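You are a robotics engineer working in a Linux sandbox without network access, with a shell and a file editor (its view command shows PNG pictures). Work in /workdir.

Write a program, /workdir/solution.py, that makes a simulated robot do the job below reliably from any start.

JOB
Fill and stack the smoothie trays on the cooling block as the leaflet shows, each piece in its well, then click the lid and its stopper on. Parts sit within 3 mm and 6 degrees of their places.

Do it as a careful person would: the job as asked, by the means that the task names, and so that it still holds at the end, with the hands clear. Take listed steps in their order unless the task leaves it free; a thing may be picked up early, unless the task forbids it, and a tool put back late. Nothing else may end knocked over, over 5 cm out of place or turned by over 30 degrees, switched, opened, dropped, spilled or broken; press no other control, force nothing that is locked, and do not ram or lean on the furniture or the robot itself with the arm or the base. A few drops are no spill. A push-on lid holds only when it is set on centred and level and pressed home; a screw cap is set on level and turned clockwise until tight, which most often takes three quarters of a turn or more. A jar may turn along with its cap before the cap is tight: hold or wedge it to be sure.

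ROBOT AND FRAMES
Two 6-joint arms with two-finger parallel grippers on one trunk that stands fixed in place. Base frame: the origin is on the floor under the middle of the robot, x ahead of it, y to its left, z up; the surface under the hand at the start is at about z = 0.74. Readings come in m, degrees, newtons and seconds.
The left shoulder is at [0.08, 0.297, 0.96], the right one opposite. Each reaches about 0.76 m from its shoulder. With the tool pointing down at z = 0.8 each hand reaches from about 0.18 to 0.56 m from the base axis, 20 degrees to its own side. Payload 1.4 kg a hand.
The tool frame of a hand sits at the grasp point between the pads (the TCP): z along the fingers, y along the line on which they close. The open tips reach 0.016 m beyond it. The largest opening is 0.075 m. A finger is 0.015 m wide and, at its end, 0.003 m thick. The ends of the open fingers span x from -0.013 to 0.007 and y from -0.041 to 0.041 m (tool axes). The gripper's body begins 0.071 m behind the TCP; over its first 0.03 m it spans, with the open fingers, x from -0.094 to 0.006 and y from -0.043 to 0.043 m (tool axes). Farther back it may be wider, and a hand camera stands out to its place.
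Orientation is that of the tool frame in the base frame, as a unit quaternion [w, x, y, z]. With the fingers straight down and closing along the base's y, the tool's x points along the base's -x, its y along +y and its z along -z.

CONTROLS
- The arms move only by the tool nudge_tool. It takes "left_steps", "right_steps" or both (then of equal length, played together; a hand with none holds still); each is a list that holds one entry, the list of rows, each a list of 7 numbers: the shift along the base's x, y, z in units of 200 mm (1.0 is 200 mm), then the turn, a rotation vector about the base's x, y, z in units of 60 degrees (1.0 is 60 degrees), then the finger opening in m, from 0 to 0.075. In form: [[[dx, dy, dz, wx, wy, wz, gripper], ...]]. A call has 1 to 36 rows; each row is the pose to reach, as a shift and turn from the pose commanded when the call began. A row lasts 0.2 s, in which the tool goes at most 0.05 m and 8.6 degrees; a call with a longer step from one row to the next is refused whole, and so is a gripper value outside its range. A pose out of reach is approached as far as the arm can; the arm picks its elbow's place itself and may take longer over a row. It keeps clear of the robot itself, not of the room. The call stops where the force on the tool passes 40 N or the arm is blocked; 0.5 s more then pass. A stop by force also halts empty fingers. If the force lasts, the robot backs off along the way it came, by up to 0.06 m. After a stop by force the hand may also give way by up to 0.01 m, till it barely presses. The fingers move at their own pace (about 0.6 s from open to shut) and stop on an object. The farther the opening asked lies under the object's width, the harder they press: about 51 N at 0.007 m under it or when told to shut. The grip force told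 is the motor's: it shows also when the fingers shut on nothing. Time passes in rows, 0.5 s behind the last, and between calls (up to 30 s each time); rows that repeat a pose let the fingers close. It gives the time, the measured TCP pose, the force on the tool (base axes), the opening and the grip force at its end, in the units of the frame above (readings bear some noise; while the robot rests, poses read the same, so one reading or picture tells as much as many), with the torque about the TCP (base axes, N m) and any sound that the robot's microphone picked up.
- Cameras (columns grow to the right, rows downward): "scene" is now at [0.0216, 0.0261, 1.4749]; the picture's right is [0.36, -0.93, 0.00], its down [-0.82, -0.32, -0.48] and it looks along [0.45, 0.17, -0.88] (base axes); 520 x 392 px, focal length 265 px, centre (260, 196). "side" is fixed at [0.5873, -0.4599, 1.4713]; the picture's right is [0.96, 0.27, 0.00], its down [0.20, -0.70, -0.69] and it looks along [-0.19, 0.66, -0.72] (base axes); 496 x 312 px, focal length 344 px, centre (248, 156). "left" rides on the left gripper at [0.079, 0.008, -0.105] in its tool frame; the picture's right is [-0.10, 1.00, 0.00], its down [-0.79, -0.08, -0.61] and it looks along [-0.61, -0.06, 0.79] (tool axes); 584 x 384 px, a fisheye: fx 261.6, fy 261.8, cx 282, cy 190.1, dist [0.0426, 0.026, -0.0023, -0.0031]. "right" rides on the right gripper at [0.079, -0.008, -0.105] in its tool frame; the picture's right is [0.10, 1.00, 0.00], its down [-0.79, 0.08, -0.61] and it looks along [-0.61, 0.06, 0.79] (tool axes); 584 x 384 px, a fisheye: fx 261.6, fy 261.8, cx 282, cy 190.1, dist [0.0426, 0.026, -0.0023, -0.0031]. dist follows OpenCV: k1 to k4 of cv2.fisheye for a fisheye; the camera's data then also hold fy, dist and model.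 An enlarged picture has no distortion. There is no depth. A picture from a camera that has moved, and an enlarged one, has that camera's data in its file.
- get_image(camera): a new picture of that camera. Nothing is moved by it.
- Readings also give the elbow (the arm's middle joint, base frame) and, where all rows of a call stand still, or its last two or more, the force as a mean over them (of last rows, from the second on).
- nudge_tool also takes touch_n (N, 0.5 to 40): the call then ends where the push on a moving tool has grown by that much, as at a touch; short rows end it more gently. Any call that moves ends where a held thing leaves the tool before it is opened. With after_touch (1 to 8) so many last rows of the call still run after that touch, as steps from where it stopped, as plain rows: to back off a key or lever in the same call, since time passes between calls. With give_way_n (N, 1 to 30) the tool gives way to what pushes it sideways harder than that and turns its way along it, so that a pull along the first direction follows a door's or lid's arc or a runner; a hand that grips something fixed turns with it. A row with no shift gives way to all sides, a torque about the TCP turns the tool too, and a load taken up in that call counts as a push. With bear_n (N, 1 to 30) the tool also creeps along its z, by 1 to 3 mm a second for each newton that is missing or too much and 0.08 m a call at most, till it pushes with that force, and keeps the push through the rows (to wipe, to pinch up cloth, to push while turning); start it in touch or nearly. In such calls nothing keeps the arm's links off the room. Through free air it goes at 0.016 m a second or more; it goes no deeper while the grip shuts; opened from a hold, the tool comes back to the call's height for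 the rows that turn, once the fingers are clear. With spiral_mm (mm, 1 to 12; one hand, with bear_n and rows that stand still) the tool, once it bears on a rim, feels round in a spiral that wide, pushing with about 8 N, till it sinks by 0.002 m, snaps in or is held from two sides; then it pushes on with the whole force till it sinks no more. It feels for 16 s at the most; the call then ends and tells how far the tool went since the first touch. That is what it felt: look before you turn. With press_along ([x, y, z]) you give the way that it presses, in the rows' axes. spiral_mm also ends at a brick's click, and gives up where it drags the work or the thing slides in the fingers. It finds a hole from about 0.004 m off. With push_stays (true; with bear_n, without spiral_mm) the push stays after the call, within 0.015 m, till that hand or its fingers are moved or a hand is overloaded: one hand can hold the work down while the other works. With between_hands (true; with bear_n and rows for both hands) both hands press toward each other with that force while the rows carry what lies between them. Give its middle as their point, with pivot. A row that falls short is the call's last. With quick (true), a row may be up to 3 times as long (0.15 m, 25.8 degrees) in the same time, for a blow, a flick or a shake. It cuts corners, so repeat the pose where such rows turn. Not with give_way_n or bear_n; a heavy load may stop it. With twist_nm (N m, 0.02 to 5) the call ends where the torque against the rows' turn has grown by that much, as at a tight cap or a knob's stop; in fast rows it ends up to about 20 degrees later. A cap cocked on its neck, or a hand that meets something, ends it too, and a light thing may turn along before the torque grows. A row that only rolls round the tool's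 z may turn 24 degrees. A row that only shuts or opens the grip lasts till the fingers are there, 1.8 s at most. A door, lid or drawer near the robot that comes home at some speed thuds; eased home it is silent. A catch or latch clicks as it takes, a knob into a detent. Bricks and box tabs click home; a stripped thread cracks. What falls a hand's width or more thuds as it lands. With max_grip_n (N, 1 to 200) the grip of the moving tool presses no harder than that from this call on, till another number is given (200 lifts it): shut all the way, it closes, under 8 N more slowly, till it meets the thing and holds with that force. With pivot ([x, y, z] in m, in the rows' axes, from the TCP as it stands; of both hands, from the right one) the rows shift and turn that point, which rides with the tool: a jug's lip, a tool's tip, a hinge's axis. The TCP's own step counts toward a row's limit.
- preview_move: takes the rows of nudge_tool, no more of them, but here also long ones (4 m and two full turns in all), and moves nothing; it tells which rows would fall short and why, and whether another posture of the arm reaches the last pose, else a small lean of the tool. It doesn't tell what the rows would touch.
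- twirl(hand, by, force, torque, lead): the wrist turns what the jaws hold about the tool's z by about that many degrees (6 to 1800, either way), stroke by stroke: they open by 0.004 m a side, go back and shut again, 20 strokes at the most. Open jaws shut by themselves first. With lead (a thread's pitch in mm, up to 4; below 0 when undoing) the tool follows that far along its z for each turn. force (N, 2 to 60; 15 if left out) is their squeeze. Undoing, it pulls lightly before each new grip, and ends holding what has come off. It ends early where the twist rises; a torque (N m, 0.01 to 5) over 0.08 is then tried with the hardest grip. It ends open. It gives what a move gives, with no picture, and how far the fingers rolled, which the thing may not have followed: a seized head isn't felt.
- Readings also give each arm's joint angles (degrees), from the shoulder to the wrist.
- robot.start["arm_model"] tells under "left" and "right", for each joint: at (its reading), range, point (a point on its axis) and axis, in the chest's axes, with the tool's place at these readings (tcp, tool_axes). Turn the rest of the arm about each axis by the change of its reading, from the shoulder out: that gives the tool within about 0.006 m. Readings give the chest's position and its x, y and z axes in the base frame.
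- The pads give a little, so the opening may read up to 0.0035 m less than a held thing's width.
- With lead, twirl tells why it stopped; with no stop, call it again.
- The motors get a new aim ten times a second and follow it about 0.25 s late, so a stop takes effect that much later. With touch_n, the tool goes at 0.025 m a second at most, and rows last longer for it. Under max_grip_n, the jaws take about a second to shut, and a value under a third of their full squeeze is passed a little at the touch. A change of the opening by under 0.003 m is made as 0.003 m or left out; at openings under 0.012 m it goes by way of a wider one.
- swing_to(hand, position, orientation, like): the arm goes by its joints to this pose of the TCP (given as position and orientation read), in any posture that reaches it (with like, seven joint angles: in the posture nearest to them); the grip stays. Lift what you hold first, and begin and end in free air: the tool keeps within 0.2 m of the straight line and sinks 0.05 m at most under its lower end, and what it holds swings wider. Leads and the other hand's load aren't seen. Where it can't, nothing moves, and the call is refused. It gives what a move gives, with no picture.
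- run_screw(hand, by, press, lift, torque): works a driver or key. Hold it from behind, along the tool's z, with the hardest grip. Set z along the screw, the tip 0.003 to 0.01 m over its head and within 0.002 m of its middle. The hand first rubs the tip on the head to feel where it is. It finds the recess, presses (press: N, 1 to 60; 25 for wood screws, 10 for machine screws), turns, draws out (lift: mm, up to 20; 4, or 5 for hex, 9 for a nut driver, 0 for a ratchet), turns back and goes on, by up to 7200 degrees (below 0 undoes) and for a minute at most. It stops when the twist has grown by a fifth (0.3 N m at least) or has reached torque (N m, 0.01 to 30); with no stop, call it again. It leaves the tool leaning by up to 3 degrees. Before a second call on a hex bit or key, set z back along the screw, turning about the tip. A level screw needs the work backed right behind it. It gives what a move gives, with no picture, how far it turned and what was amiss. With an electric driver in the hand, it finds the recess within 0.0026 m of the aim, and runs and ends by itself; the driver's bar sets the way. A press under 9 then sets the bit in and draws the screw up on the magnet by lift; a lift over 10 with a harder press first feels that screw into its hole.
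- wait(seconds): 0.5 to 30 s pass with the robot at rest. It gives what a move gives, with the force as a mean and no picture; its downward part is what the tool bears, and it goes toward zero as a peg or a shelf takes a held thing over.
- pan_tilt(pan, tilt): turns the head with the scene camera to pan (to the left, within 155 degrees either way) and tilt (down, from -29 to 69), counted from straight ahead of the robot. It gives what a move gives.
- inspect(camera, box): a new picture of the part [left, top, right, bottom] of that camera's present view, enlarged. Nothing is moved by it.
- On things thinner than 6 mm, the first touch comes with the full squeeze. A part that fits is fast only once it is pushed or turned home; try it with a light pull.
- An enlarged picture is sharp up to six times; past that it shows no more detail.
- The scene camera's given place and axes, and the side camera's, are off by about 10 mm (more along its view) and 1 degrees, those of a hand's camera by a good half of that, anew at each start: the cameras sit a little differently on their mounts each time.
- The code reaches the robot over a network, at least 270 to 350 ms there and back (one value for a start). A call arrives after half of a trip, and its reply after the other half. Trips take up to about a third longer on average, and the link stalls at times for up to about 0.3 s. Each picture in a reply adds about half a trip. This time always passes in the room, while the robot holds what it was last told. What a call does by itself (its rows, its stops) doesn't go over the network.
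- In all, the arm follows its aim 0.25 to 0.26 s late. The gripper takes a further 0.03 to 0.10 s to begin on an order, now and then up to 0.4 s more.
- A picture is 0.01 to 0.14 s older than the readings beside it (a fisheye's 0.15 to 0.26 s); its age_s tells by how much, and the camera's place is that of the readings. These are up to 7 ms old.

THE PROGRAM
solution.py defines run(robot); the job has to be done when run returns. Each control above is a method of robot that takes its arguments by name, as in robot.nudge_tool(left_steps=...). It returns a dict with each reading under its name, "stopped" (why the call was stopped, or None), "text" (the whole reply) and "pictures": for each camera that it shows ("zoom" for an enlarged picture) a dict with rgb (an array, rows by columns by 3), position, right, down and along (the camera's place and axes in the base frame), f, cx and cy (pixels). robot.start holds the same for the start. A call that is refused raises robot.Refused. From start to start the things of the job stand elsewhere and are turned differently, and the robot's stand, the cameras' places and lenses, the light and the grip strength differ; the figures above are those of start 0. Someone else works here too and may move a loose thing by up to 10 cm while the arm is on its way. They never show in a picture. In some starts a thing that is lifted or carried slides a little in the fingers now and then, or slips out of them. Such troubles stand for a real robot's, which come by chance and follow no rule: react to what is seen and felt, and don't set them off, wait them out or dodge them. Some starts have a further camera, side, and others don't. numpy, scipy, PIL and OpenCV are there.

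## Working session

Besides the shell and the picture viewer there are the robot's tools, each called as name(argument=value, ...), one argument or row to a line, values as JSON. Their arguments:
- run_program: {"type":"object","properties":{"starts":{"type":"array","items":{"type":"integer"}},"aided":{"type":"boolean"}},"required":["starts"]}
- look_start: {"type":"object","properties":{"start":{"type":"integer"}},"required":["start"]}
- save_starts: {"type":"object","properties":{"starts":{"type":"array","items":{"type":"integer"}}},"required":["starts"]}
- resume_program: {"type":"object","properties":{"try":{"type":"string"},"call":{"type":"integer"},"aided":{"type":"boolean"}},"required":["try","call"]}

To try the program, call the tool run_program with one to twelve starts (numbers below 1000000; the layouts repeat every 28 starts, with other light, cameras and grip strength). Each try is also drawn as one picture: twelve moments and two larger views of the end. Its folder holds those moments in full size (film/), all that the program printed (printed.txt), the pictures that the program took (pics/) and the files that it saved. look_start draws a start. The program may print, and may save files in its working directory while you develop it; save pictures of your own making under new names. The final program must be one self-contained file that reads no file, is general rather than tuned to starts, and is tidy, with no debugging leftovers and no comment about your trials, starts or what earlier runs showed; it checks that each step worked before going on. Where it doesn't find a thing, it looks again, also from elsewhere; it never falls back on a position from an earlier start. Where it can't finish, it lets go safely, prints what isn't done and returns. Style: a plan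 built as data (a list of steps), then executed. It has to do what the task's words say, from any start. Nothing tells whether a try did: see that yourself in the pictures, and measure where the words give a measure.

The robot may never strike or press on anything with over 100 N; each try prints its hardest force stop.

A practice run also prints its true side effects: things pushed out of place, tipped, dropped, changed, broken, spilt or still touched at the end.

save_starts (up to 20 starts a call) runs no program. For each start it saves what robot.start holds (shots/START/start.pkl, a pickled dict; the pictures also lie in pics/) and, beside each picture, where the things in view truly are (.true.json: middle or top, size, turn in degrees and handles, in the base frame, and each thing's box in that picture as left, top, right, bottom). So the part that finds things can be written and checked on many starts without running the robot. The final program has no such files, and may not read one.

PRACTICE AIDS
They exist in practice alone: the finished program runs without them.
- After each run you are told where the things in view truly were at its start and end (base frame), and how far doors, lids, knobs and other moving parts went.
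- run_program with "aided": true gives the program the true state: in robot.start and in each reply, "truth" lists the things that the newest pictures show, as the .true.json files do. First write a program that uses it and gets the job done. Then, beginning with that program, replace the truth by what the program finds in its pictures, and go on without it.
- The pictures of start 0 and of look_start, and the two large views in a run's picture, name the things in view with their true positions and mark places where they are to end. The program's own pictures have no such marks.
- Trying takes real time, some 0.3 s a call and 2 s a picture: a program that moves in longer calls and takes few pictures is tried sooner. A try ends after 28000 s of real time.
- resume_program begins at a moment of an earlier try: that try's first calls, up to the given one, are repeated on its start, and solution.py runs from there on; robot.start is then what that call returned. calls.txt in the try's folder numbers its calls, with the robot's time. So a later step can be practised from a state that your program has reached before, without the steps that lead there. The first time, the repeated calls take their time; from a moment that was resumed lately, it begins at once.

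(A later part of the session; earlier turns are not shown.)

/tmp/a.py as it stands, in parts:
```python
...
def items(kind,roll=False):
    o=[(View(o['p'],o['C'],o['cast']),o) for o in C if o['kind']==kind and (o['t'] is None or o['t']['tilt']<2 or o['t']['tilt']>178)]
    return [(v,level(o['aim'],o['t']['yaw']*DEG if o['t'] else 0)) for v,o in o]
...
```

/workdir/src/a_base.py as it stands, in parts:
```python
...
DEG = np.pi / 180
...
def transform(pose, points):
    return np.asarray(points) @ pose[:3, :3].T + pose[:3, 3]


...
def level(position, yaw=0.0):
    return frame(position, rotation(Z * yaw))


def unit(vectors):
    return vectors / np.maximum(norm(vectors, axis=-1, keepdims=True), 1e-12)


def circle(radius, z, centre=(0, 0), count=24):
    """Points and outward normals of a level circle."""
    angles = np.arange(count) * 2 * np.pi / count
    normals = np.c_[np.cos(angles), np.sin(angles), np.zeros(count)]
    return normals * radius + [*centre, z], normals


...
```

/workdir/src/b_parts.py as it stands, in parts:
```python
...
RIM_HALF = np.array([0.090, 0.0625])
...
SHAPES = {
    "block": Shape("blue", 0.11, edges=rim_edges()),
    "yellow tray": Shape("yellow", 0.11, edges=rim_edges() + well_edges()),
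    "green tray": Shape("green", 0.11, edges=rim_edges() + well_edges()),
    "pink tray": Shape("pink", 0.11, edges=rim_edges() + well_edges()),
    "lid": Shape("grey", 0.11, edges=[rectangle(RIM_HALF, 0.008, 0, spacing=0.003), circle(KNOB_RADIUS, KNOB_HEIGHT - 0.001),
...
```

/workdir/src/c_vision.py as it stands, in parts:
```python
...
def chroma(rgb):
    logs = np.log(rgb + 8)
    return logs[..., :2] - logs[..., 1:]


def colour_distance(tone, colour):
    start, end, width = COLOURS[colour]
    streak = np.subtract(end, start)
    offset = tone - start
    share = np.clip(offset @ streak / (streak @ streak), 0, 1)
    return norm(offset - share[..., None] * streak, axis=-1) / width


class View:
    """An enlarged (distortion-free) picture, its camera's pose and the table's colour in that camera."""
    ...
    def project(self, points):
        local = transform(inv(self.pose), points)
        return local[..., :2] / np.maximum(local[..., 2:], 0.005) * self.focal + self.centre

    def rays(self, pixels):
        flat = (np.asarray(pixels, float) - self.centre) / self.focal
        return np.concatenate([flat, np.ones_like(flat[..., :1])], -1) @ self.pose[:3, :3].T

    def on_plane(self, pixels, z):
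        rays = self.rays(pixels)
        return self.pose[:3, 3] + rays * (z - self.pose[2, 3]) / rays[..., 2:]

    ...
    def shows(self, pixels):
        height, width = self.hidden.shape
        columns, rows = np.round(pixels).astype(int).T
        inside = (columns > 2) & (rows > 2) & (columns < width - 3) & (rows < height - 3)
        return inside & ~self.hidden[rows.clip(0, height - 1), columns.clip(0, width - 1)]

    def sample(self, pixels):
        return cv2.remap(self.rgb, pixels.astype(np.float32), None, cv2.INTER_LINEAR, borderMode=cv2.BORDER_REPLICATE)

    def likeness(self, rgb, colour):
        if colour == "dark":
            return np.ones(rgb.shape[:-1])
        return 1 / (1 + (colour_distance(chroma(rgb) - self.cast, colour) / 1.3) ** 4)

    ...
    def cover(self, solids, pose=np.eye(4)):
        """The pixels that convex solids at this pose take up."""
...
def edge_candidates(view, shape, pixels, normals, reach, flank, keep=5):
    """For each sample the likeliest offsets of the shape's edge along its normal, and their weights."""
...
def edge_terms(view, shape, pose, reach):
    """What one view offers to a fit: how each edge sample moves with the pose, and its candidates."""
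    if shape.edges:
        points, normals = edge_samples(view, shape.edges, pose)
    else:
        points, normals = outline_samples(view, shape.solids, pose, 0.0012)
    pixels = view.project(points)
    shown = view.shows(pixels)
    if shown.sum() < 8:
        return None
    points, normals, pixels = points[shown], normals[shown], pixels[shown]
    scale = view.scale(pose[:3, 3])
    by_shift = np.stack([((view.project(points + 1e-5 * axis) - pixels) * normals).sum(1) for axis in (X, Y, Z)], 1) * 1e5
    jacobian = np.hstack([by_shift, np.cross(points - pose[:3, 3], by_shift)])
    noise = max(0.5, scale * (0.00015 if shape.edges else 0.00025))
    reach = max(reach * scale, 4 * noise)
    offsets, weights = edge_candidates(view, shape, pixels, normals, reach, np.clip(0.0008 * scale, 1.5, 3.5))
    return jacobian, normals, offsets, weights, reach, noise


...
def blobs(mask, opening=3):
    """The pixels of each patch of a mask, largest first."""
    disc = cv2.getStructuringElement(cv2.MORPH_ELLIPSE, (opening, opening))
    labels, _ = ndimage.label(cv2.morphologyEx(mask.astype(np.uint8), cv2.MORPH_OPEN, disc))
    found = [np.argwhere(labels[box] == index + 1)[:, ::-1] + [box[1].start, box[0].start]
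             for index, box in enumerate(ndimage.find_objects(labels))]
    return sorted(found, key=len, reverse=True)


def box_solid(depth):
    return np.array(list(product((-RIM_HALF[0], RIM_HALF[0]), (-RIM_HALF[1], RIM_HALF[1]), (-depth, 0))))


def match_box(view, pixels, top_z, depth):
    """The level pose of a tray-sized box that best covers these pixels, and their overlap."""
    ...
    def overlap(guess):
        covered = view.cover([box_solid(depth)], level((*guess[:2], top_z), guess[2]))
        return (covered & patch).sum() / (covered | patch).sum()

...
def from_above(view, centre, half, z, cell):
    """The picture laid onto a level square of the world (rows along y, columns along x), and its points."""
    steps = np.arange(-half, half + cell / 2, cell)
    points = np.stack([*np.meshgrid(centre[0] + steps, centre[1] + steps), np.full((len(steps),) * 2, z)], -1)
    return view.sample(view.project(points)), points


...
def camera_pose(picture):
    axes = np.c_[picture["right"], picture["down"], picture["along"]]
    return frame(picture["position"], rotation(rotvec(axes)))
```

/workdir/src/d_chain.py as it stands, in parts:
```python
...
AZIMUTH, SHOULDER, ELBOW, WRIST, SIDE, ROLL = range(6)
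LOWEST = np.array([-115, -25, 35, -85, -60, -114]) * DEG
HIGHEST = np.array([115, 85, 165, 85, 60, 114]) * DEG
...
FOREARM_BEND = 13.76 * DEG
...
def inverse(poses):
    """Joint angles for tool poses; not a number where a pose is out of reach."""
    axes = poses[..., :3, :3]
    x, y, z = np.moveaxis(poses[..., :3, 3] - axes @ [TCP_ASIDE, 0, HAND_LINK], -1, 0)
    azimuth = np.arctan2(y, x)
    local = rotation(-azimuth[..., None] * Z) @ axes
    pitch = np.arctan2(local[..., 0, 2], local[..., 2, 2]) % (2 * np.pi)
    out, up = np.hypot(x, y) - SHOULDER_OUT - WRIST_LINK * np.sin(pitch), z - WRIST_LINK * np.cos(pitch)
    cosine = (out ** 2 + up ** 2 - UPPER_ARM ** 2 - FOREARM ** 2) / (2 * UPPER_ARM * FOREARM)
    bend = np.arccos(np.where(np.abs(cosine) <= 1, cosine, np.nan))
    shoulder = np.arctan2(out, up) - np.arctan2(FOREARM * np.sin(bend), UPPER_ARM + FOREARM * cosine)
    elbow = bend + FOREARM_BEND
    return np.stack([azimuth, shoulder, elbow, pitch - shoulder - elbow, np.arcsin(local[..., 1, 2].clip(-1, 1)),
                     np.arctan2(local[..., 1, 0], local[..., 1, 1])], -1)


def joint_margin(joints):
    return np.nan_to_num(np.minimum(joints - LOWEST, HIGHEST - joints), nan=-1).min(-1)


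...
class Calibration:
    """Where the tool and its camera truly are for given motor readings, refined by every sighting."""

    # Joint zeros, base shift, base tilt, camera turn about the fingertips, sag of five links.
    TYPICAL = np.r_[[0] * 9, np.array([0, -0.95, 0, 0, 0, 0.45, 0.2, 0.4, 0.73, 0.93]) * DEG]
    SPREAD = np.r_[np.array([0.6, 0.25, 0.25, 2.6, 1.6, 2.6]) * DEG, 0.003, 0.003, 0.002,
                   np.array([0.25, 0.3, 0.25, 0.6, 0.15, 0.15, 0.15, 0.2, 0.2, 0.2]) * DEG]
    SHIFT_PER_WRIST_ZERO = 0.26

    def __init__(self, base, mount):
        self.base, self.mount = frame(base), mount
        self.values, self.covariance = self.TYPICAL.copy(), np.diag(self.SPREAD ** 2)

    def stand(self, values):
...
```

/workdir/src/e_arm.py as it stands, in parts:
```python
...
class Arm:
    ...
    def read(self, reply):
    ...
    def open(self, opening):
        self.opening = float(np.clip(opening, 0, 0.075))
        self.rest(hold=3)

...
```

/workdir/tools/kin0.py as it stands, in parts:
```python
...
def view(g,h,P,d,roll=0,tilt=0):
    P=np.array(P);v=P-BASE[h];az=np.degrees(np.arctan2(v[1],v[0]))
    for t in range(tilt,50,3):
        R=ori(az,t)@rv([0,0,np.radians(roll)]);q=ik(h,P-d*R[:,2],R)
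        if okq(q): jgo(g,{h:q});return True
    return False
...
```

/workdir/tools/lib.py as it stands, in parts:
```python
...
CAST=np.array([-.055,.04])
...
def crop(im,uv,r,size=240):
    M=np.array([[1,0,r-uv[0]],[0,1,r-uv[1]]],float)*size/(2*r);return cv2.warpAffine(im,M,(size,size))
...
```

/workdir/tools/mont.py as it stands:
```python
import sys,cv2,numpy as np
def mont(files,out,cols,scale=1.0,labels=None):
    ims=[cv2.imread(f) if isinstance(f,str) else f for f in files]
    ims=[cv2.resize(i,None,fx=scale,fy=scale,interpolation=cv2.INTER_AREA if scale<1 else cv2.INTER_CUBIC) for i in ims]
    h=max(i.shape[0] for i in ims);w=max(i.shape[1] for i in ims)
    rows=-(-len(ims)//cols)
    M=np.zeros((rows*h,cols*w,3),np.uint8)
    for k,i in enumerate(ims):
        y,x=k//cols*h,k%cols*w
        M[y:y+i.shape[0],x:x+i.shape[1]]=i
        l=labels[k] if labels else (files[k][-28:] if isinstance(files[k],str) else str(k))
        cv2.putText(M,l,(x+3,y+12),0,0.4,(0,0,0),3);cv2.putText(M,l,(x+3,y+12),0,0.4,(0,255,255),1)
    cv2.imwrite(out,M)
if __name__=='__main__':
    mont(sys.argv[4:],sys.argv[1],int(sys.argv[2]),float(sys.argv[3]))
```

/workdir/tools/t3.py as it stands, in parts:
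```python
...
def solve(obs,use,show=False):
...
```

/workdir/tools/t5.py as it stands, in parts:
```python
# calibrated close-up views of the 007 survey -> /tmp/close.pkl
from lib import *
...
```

View /workdir/v/a.png

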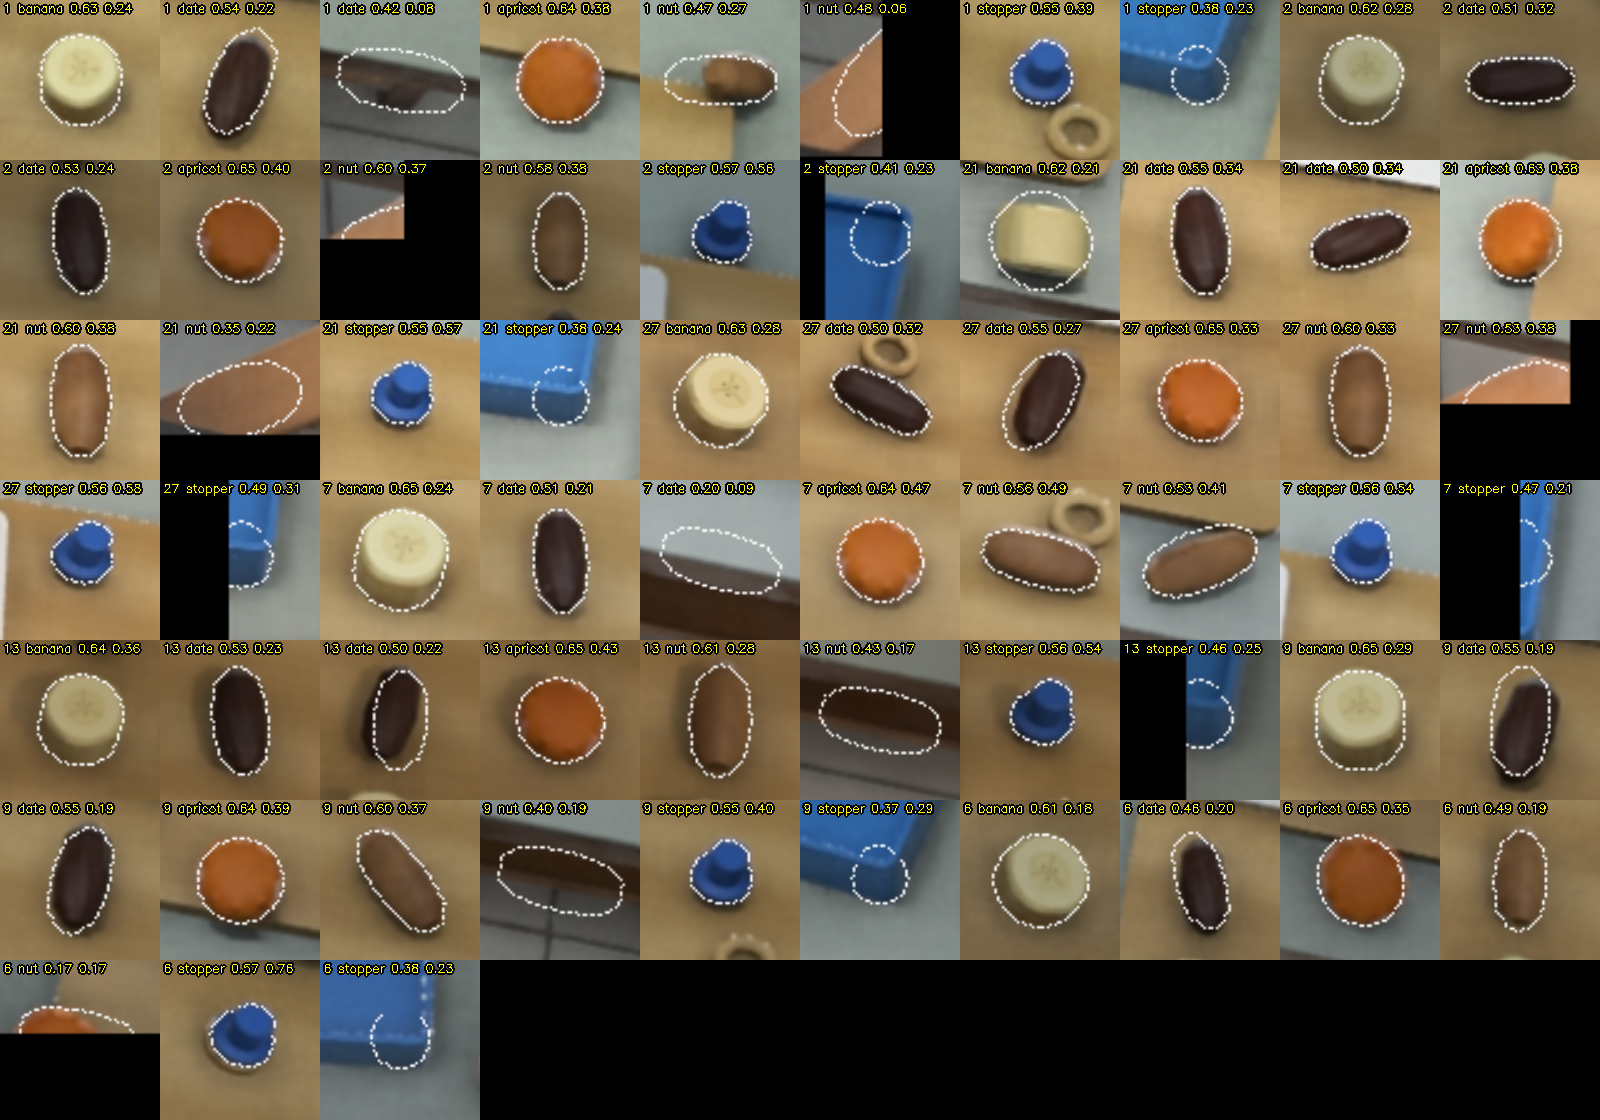

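```bash
cd /workdir; cat > src/f_room.py <<'E'

# ---------------------------------------------------------------- finding things

@dataclass(eq=False)
class Thing:
    kind: str
    pose: np.ndarray
    support: float = 1.0

    @property
    def place(self):
        return self.pose[:3, 3]


def small_things(view, kinds, z):
    """The patches in a view that have the colour and about the outline of a small part with its middle at height z."""
    height, width = view.hidden.shape
    points = view.on_plane(np.stack(np.meshgrid(np.arange(width), np.arange(height)), -1), z)
    scale = view.scale(points[height // 2, width // 2])
    tone = chroma(cv2.GaussianBlur(view.rgb, (0, 0), min(0.0013 * scale, 2.5))) - view.cast
    rival = np.min([colour_distance(tone, colour) for colour in ("grey", "wood")], 0).clip(0, 1.7)
    found = []
    for kind in kinds:
        shape = SHAPES[kind]
        like = (colour_distance(tone, shape.colour) < rival) & ~view.hidden
        density = cv2.GaussianBlur(like.astype(np.float32), (0, 0), 0.007 * scale)
        peaks = (density == ndimage.maximum_filter(density, int(0.025 * scale) | 1)) & (density > 0.4) & (density < 0.99)
        patch = points[like]
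        for centre in points[peaks]:
            for _ in range(3):
                near = patch[norm(patch - centre, axis=1) < 1.2 * shape.radius + 0.003]
                centre = near.mean(0) if len(near) else centre
            if len(near) < 10 or not view.shows(view.project(centre + circle(0.012, 0)[0])).all():
                continue
            along = np.linalg.eigh(np.cov(near[:, :2].T))[1][:, 1]
            pose = level(centre - Z * np.vstack(shape.solids)[:, 2].mean(), np.arctan2(along[1], along[0]))
            covered = view.cover(shape.solids, pose)
            around = (norm(patch - centre, axis=1) < shape.radius + 0.008).sum()
            overlap = (covered & like).sum() / (around + (covered & ~like).sum())
            if overlap > 0.25:
                found.append(Thing(kind, pose, overlap))
    return found


def distinct(things):
    kept = []
    for thing in sorted(things, key=lambda thing: -thing.support):
        if all(norm(thing.place - other.place) > 0.019 for other in kept):
            kept.append(thing)
    return kept
E
tools/r <<'E'
from lib import *
S=pickle.load(open('/tmp/scenes.pkl','rb'))
N=dict(banana=6,date=4,apricot=3,nut=2,stopper=1)
t0=time.time();E=[]
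for s,d in S.items():
    V=[View(p,d['C'],d['cast']) for p in d['P'][1:3]];line=f'{s:2d} '
    T=distinct([t for v in V for t in small_things(v,N,.758)])
    for k in N:
        K=[t for t in T if t.kind==k]
        line+=f"| {k[:3]} {K[:N[k]][-1].support:.2f}"+(f" next {K[N[k]].support:.2f} x{K[N[k]].place[0]:.2f}" if len(K)>N[k] else ' '*16 if len(K)==N[k] else ' MISSING        ')
    for t in d['tr'][4:]:
        c=V[0].on_plane(V[0].project(np.array(t['centre'])),.758);E.append(min((o.place-c for o in T),key=norm))
    print(line)
print(time.time()-t0,np.mean(E,0)*1e3,np.std(E,0)*1e3,np.abs(E).max(0)*1e3)
E
```

```text
 1 | ban 0.67                | dat 0.68 next 0.50 x0.23| apr 0.78                | nut 0.45                | sto 0.79 next 0.42 x0.73
10 | ban 0.74                | dat 0.61                | apr 0.83                | nut 0.90                | sto 0.81 next 0.43 x0.67
11 | ban 0.65                | dat 0.70 next 0.46 x0.32| apr 0.81 next 0.40 x0.31| nut 0.76 next 0.37 x0.31| sto 0.81 next 0.49 x0.83
12 | ban 0.68                | dat 0.73                | apr 0.84                | nut 0.74                | sto 0.80 next 0.42 x0.67
15 | ban 0.64                | dat 0.67 next 0.47 x0.23| apr 0.76                | nut 0.89                | sto 0.80 next 0.48 x0.73
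 2 | ban 0.65                | dat 0.65 next 0.32 x0.28| apr 0.81                | nut 0.91 next 0.65 x0.27| sto 0.83 next 0.49 x0.78
21 | ban 0.74                | dat 0.62                | apr 0.76                | nut 0.88 next 0.59 x0.21| sto 0.81 next 0.48 x0.67
23 | ban 0.71                | dat 0.64 next 0.45 x0.19| apr 0.82                | nut 0.94 next 0.52 x0.21| sto 0.79 next 0.46 x0.70
26 | ban 0.71                | dat 0.66                | apr 0.80                | nut 0.76                | sto 0.79 next 0.41 x0.67
27 | ban 0.72                | dat 0.66 next 0.28 x0.28| apr 0.81                | nut 0.88 next 0.56 x0.27| sto 0.80 next 0.49 x0.78
 7 | ban 0.70                | dat 0.66                | apr 0.81                | nut 0.73 next 0.69 x0.27| sto 0.81 next 0.48 x0.78
 8 | ban 0.69                | dat 0.68                | apr 0.71                | nut 0.92                | sto 0.80 next 0.40 x0.67
13 | ban 0.67                | dat 0.65                | apr 0.84                | nut 0.93 next 0.59 x0.28| sto 0.81 next 0.48 x0.78
 3 | ban 0.74                | dat 0.69                | apr 0.75                | nut 0.92                | sto 0.80 next 0.47 x0.73
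 4 | ban 0.72                | dat 0.66 next 0.34 x0.28| apr 0.82                | nut 0.89 next 0.66 x0.27| sto 0.80 next 0.49 x0.78
 6 | ban 0.89                | dat 0.63                | apr 0.76                | nut 0.64                | sto 0.80 next 0.45 x0.68
 9 | ban 0.65                | dat 0.64 next 0.51 x0.85| apr 0.83                | nut 0.94 next 0.55 x0.28| sto 0.80 next 0.48 x0.78
4.248592138290405 [-12.91 -68.73  -0.  ] [ 40.82 157.77   0.  ] [192.03 557.57   0.  ]
```

```bash
cd /workdir; tools/r <<'E'
from lib import *
S=pickle.load(open('/tmp/scenes.pkl','rb'))
N=dict(banana=6,date=4,apricot=3,nut=2,stopper=1)
E=[]
for s,d in S.items():
    V=[View(p,d['C'],d['cast']) for p in d['P'][1:3]]
    T=distinct([t for v in V for t in small_things(v,N,.758)])
    for t in d['tr']:
      if t['size'][0]<.1:c=V[0].on_plane(V[0].project(np.array(t['centre'])),.758);E.append(min((o.place-c for o in T),key=norm))
print(np.mean(E,0)*1e3,np.std(E,0)*1e3,np.abs(E).max(0)*1e3)
ims=[];L=[]
for s in range(28):
    st=pickle.load(open(f'shots/{s}/start.pkl','rb'))
    if 'side' in st['pictures'] and s in S:ims.append(st['pictures']['side']['rgb'][...,::-1]);L.append(f"{s} {np.round(st['pictures']['side']['position'],2)}")
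print(L);mont(ims[:9],'v/a.png',3,1,L)
E
```

```text
[ 1.3  -0.38  0.  ] [1.74 0.98 0.  ] [5.83 4.02 0.  ]
['1 [-0.2  -0.41  2.08]', '2 [ 0.59 -0.65  1.59]', '3 [ 0.61 -0.85  1.87]', '4 [ 0.38 -0.61  1.43]', '6 [ 0.76 -0.8   1.69]', '7 [ 0.18 -0.76  1.77]', '8 [ 0.54 -0.64  1.73]', '9 [-0.12 -0.33  1.67]', '10 [ 0.83 -0.77  1.68]', '11 [ 0.64 -0.47  1.61]', '12 [ 0.57 -0.34  1.63]', '13 [ 0.04 -0.6   2.03]', '15 [ 0.74 -1.19  1.98]', '21 [ 0.66 -0.52  1.43]', '23 [ 0.71 -0.67  1.75]', '26 [ 0.63 -0.4   1.66]', '27 [ 0.69 -0.88  1.62]']
```

View /workdir/v/a.png

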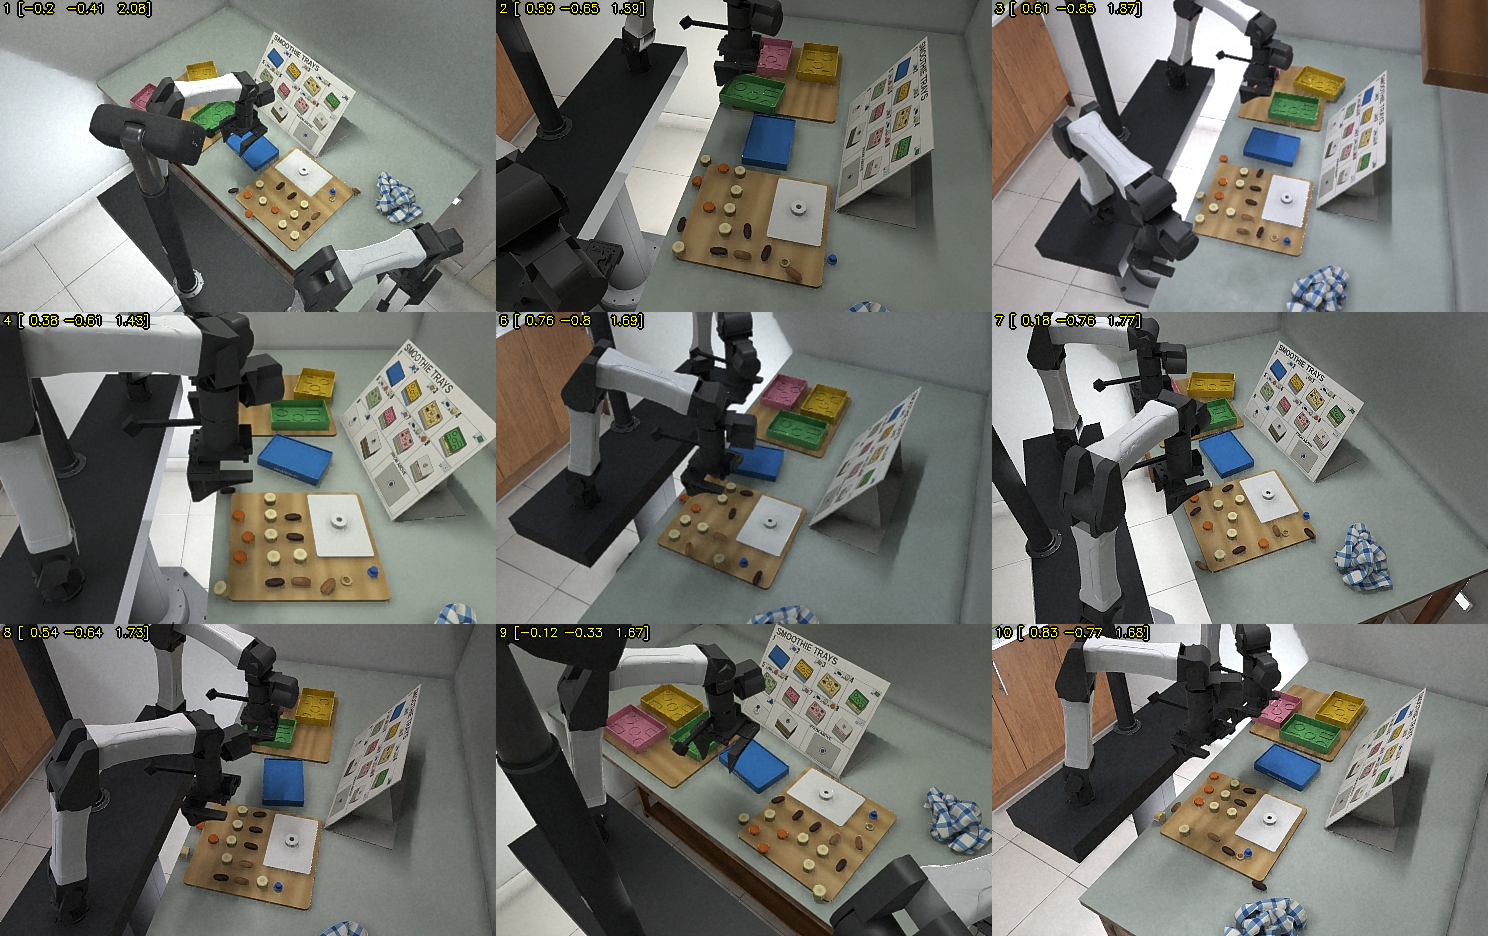

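```bash
cd /workdir; tools/r <<'E'
from lib import *
np.set_printoptions(precision=3)
order=[1,2,3,4,6,7,8,9,10]
def V(s):
    p=pickle.load(open(f'shots/{s}/start.pkl','rb'))['pictures']['side'];v=View(p,camera_pose(p),CAST);i=order.index(s)
    tr=json.load(open(glob.glob(f'shots/{s}/pics/*side.true.json')[0]));tr=tr if isinstance(tr,list) else tr['things']
    tr=[t for t in tr if 'box' in t and t['size'][0]<.1]
    P=np.array([t['centre'] for t in tr]);U=np.array([[(t['box'][0]+t['box'][2])/2,(t['box'][1]+t['box'][3])/2] for t in tr])
    v.centre=v.centre+np.median(U-.5-v.project(P),0)+[i%3*496,i//3*312];return v
for s,c in ((2,[(837,212),(936,150),(841,107),(927,37)]),(7,[(1315,481),(1363,401),(1247,425),(1281,342)]),(8,[(326,829),(409,762),(352,744),(422,684)]),(10,[(1324,830),(1404,771),(1357,745),(1426,688)]),(1,[(321,156),(363,88),(247,110),(271,32)])):
    v=V(s);o=[]
    for b,t in (c[:2],c[2:]):
        B=v.on_plane(b,.74);r=v.rays(t);T=v.pose[:3,3]+r*(B[1]-v.pose[1,3])/r[1];o+=[B[:2],(T-B)[::2]]
    print(s,*o)
def tri(L):
    A=0;b=0
    for s,u in L:v=V(s);d=unit(v.rays(u));M=np.eye(3)-np.outer(d,d);A=A+M;b=b+M@v.pose[:3,3]
    return np.linalg.solve(A,b)
print(tri([(6,(599,578)),(8,(88,873)),(10,(1066,848))]),tri([(6,(604,597)),(10,(1075,866)),(8,(103,895))]),tri([(2,(685,45)),(3,(1214,68)),(7,(1112,437))]))
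for z in(.87,.89,.91):print(z,V(6).on_plane((599,578),z),V(6).on_plane((510,521),z),V(2).on_plane((685,45),z),V(6).on_plane((604,597),z-.05))
S=pickle.load(open('/tmp/scenes.pkl','rb'));ims=[];L=[]
for s,d in S.items():
    v=View(d['P'][0],d['C'],d['cast']);rgb,pts=from_above(v,(.5,0),.45,.74,.003);rgb2,_=from_above(v,(.5,0),.45,.75,.003)
    m=v.likeness(rgb2,'wood')>.5;m=cv2.morphologyEx(m.astype(np.uint8),cv2.MORPH_CLOSE,np.ones((3,3)));B=[b for b in blobs(m,3)[:4]];b=min([b for b in B if len(b)>2000],key=lambda b:b[:,1].mean());P=pts[b[:,1],b[:,0],:2]
    lo,hi=np.percentile(P,[.5,99.5],axis=0);c=(lo+hi)/2
    rows=(abs(pts[:,0,1]-c[1])<.2);prof=np.median(rgb[rows].mean(-1),0);xs=pts[0,:,0]
    dark=xs[(prof<.6*np.median(prof[abs(xs-c[0])<.15]))&(xs<c[0])].max()
    print(s,c,hi-lo,'edge',round(dark,3),round(dark-c[0],3),'lid',d['big']['lid'][:2,3]-c,'block',d['big']['block'][:2,3]-c)
E
```

```text
2 [ 0.684 -0.013] [0.149 0.256] [0.667 0.387] [0.171 0.267]
7 [0.765 0.018] [0.113 0.29 ] [0.669 0.36 ] [0.116 0.315]
8 [0.579 0.139] [0.151 0.302] [0.624 0.526] [0.157 0.268]
10 [0.636 0.019] [0.15  0.295] [0.588 0.434] [0.156 0.275]
1 [0.65  0.063] [0.178 0.241] [0.609 0.426] [0.123 0.329]
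[ 0.339 -0.503  1.151] [ 0.304 -0.48   1.036] [0.198 0.315 0.923]
0.87 [ 0.248 -0.478  0.87 ] [-0.055 -0.446  0.87 ] [0.166 0.416 0.87 ] [ 0.259 -0.493  0.82 ]
0.89 [ 0.26  -0.486  0.89 ] [-0.035 -0.455  0.89 ] [0.177 0.386 0.89 ] [ 0.27 -0.5   0.84]
0.91 [ 0.273 -0.494  0.91 ] [-0.015 -0.463  0.91 ] [0.189 0.357 0.91 ] [ 0.282 -0.507  0.86 ]
1 [0.446 0.02 ] [0.324 0.285] edge 0.242 -0.204 lid [0.094 0.041] block [0.039 0.256]
10 [ 0.398 -0.079] [0.324 0.285] edge 0.191 -0.207 lid [0.092 0.039] block [0.034 0.274]
11 [ 0.547 -0.079] [0.327 0.285] edge 0.335 -0.212 lid [0.093 0.039] block [-0.059  0.263]
12 [0.399 0.02 ] [0.326 0.285] edge 0.194 -0.205 lid [0.091 0.041] block [-0.068  0.245]
15 [ 0.446 -0.178] [0.324 0.285] edge 0.287 -0.159 lid [0.095 0.039] block [0.01 0.28]
2 [ 0.497 -0.079] [0.324 0.285] edge 0.287 -0.21 lid [0.094 0.039] block [-0.017  0.258]
21 [ 0.447 -0.079] [0.326 0.285] edge 0.287 -0.16 lid [0.094 0.04 ] block [0.012 0.263]
23 [ 0.446 -0.079] [0.324 0.285] edge 0.287 -0.159 lid [0.094 0.039] block [0.015 0.265]
26 [ 0.398 -0.079] [0.324 0.285] edge 0.185 -0.213 lid [0.092 0.04 ] block [0.045 0.266]
27 [ 0.496 -0.129] [0.327 0.282] edge 0.29 -0.206 lid [0.096 0.039] block [0.024 0.247]
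7 [ 0.496 -0.031] [0.321 0.285] edge 0.29 -0.206 lid [0.095 0.041] block [0.039 0.268]
8 [0.398 0.02 ] [0.324 0.285] edge 0.194 -0.204 lid [0.093 0.041] block [0.028 0.263]
13 [ 0.499 -0.081] [0.327 0.288] edge 0.29 -0.209 lid [0.156 0.002] block [0.017 0.275]
3 [ 0.448 -0.079] [0.327 0.285] edge 0.287 -0.161 lid [0.093 0.039] block [0.001 0.256]
4 [ 0.497 -0.13 ] [0.324 0.285] edge 0.338 -0.159 lid [0.093 0.04 ] block [0.015 0.27 ]
6 [ 0.398 -0.13 ] [0.324 0.285] edge 0.188 -0.21 lid [0.092 0.041] block [-0.059  0.253]
9 [ 0.497 -0.031] [0.324 0.285] edge 0.293 -0.204 lid [0.093 0.041] block [0.056 0.272]
```

```bash
cd /workdir; tools/r <<'E'
from lib import *
np.set_printoptions(precision=4)
out=pickle.load(open('/tmp/close.pkl','rb'));S=pickle.load(open('/tmp/scenes.pkl','rb'));L=[]
def edge(v,y,x0,x1):
    xs=np.arange(x0,x1,.0005);P=np.c_[xs,0*xs+y,0*xs+.74];u=v.project(P);ok=v.shows(u);g=np.log(v.sample(u[None])[0].mean(-1)+5)[ok];xs=xs[ok]
    i=np.argmax(abs(g-g[:3].mean())>.25);return xs[i]
for o in out:
    if o['t'] and o['t']['centre'][0]<.215 and o['C'][0,3]<.16:
        v=View(o['p'],o['C'],o['cast']);x=edge(v,o['aim'][1],.15,.3);print(o['s'],o['C'][:3,3],x,[round(x+(o['C'][0,3]-x)*(z-.74)/(o['C'][2,3]-.74),4) for z in(.87,.89,.9,.91)])
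for s in (26,8,10,2,21):
    d=S[s];v=View(d['P'][0],d['C'],d['cast']);x=edge(v,-.1,.12,.3);print(s,d['C'][:3,3],x,[round(x+(d['C'][0,3]-x)*(z-.74)/(d['C'][2,3]-.74),4) for z in(.87,.89,.9,.91)])
E
```

```text
10 [ 0.1427 -0.1536  0.9414] 0.19450000000000003 [np.float64(0.161), np.float64(0.1559), np.float64(0.1533), np.float64(0.1507)]
10 [ 0.1432 -0.2319  0.9213] 0.20400000000000004 [np.float64(0.1604), np.float64(0.1537), np.float64(0.1503), np.float64(0.147)]
26 [ 0.1209 -0.077   0.9345] 0.23600000000000007 [np.float64(0.1591), np.float64(0.1472), np.float64(0.1413), np.float64(0.1354)]
26 [ 0.1469 -0.1396  0.9212] 0.18250000000000002 [np.float64(0.1569), np.float64(0.153), np.float64(0.151), np.float64(0.1491)]
26 [ 0.1338 -0.1546  0.9396] 0.20850000000000005 [np.float64(0.1599), np.float64(0.1524), np.float64(0.1486), np.float64(0.1449)]
26 [ 0.1283 -0.2382  0.9201] 0.20300000000000004 [np.float64(0.1491), np.float64(0.1408), np.float64(0.1367), np.float64(0.1325)]
8 [ 0.1355 -0.0366  0.9283] 0.21550000000000005 [np.float64(0.1603), np.float64(0.1518), np.float64(0.1475), np.float64(0.1433)]
8 [ 0.1591 -0.1049  0.9163] 0.1675 [np.float64(0.1613), np.float64(0.1603), np.float64(0.1598), np.float64(0.1594)]
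26 [0.0278 0.0192 1.4947] 0.18700000000000006 [np.float64(0.1596), np.float64(0.1553), np.float64(0.1532), np.float64(0.1511)]
8 [0.022  0.0231 1.4839] 0.18900000000000006 [np.float64(0.1598), np.float64(0.1553), np.float64(0.1531), np.float64(0.1508)]
10 [0.0246 0.0273 1.4795] 0.19500000000000006 [np.float64(0.165), np.float64(0.1604), np.float64(0.1581), np.float64(0.1558)]
2 [0.031  0.017  1.4804] 0.18650000000000005 [np.float64(0.1592), np.float64(0.155), np.float64(0.1529), np.float64(0.1508)]
21 [0.0339 0.021  1.4789] 0.18600000000000005 [np.float64(0.1592), np.float64(0.1551), np.float64(0.1531), np.float64(0.151)]
```

```bash
cd /workdir
python3 - <<'E'
import re
p='src/a_base.py';s=open(p).read()
s+='''

def box(low, high):
    return np.array(list(product(*zip(low, high))), float)


def tiles(low, high, size=0.04):
    """A box cut into smaller ones, side by side."""
    xs, ys = (np.linspace(low[k], high[k], int((high[k] - low[k]) / size) + 2) for k in (0, 1))
    return [box((xs[i], ys[j], low[2]), (xs[i + 1], ys[j + 1], high[2]))
            for i, j in product(range(len(xs) - 1), range(len(ys) - 1))]
'''
s=s.replace('''    return np.asarray(points) @ pose[:3, :3].T + pose[:3, 3]
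''','''    shift = pose[:3, 3] if pose.ndim == 2 else pose[..., None, :3, 3]
    return np.asarray(points) @ np.swapaxes(pose[..., :3, :3], -1, -2) + shift
''')
open(p,'w').write(s)
p='src/d_chain.py';s=open(p).read()
s=s.replace('''"""Joint angles for tool poses; not a number where a pose is out of reach."""''','''"""Joint angles for tool poses; for a pose that is too far, the elbow ends just beyond its limit."""''')
s=s.replace("bend = np.arccos(np.where(np.abs(cosine) <= 1, cosine, np.nan))","cosine = cosine.clip(-1, np.cos(LOWEST[ELBOW] - FOREARM_BEND - DEG))\n    bend = np.arccos(cosine)")
s=s.replace("np.nan_to_num(np.minimum(joints - LOWEST, HIGHEST - joints), nan=-1).min(-1)","np.minimum(joints - LOWEST, HIGHEST - joints).min(-1)")
s=s.replace("np.array([0.6, 0.25, 0.25, 2.6, 1.6, 2.6]) * DEG, 0.003, 0.003, 0.002","np.array([1.3, 0.25, 0.25, 2.6, 1.6, 2.6]) * DEG, 0.010, 0.010, 0.002")
open(p,'w').write(s)
p='src/c_vision.py';s=open(p).read()
s=s.replace('''def box_solid(depth):
    return np.array(list(product((-RIM_HALF[0], RIM_HALF[0]), (-RIM_HALF[1], RIM_HALF[1]), (-depth, 0))))


''','').replace("view.cover([box_solid(depth)],","view.cover([box((*-RIM_HALF, -depth), (*RIM_HALF, 0))],")
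s=s.replace("    offsets, weights = edge_candidates(view, shape, pixels, normals, reach, np.clip(0.0008 * scale, 1.5, 3.5))","    flank = np.clip(0.0008 * scale, 1.5, 3.5) if shape.edges else 3.5\n    offsets, weights = edge_candidates(view, shape, pixels, normals, reach, flank)")
s=s.replace("labels[box] == index + 1)[:, ::-1] + [box[1].start, box[0].start]\n             for index, box in","labels[window] == index + 1)[:, ::-1] + [window[1].start, window[0].start]\n             for index, window in")
open(p,'w').write(s)
E
tools/r <<'E'
from lib import *
S=pickle.load(open('/tmp/scenes.pkl','rb'));ims=[];L=[]
out=pickle.load(open('/tmp/close.pkl','rb'))
for o in [o for o in out if o['kind']=='stopper'][1::2][:12]:
    v=View(o['p'],o['C'],o['cast']);im=crop(o['p']['rgb'][...,::-1],v.project(o['aim']),v.scale(o['aim'])*.022,250);ims.append((im*(130/im.mean())).clip(0,255).astype(np.uint8));L.append(o['s'])
for o in [o for o in out if o['kind']=='banana' and o['t']['tilt']<50][::2][:6]:
    v=View(o['p'],o['C'],o['cast']);im=crop(o['p']['rgb'][...,::-1],v.project(o['aim']),v.scale(o['aim'])*.024,250);ims.append((im*(130/im.mean())).clip(0,255).astype(np.uint8));L.append(o['s'])
mont(ims,'v/a.png',6,1,L)
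E
```

```text
(no output)
```

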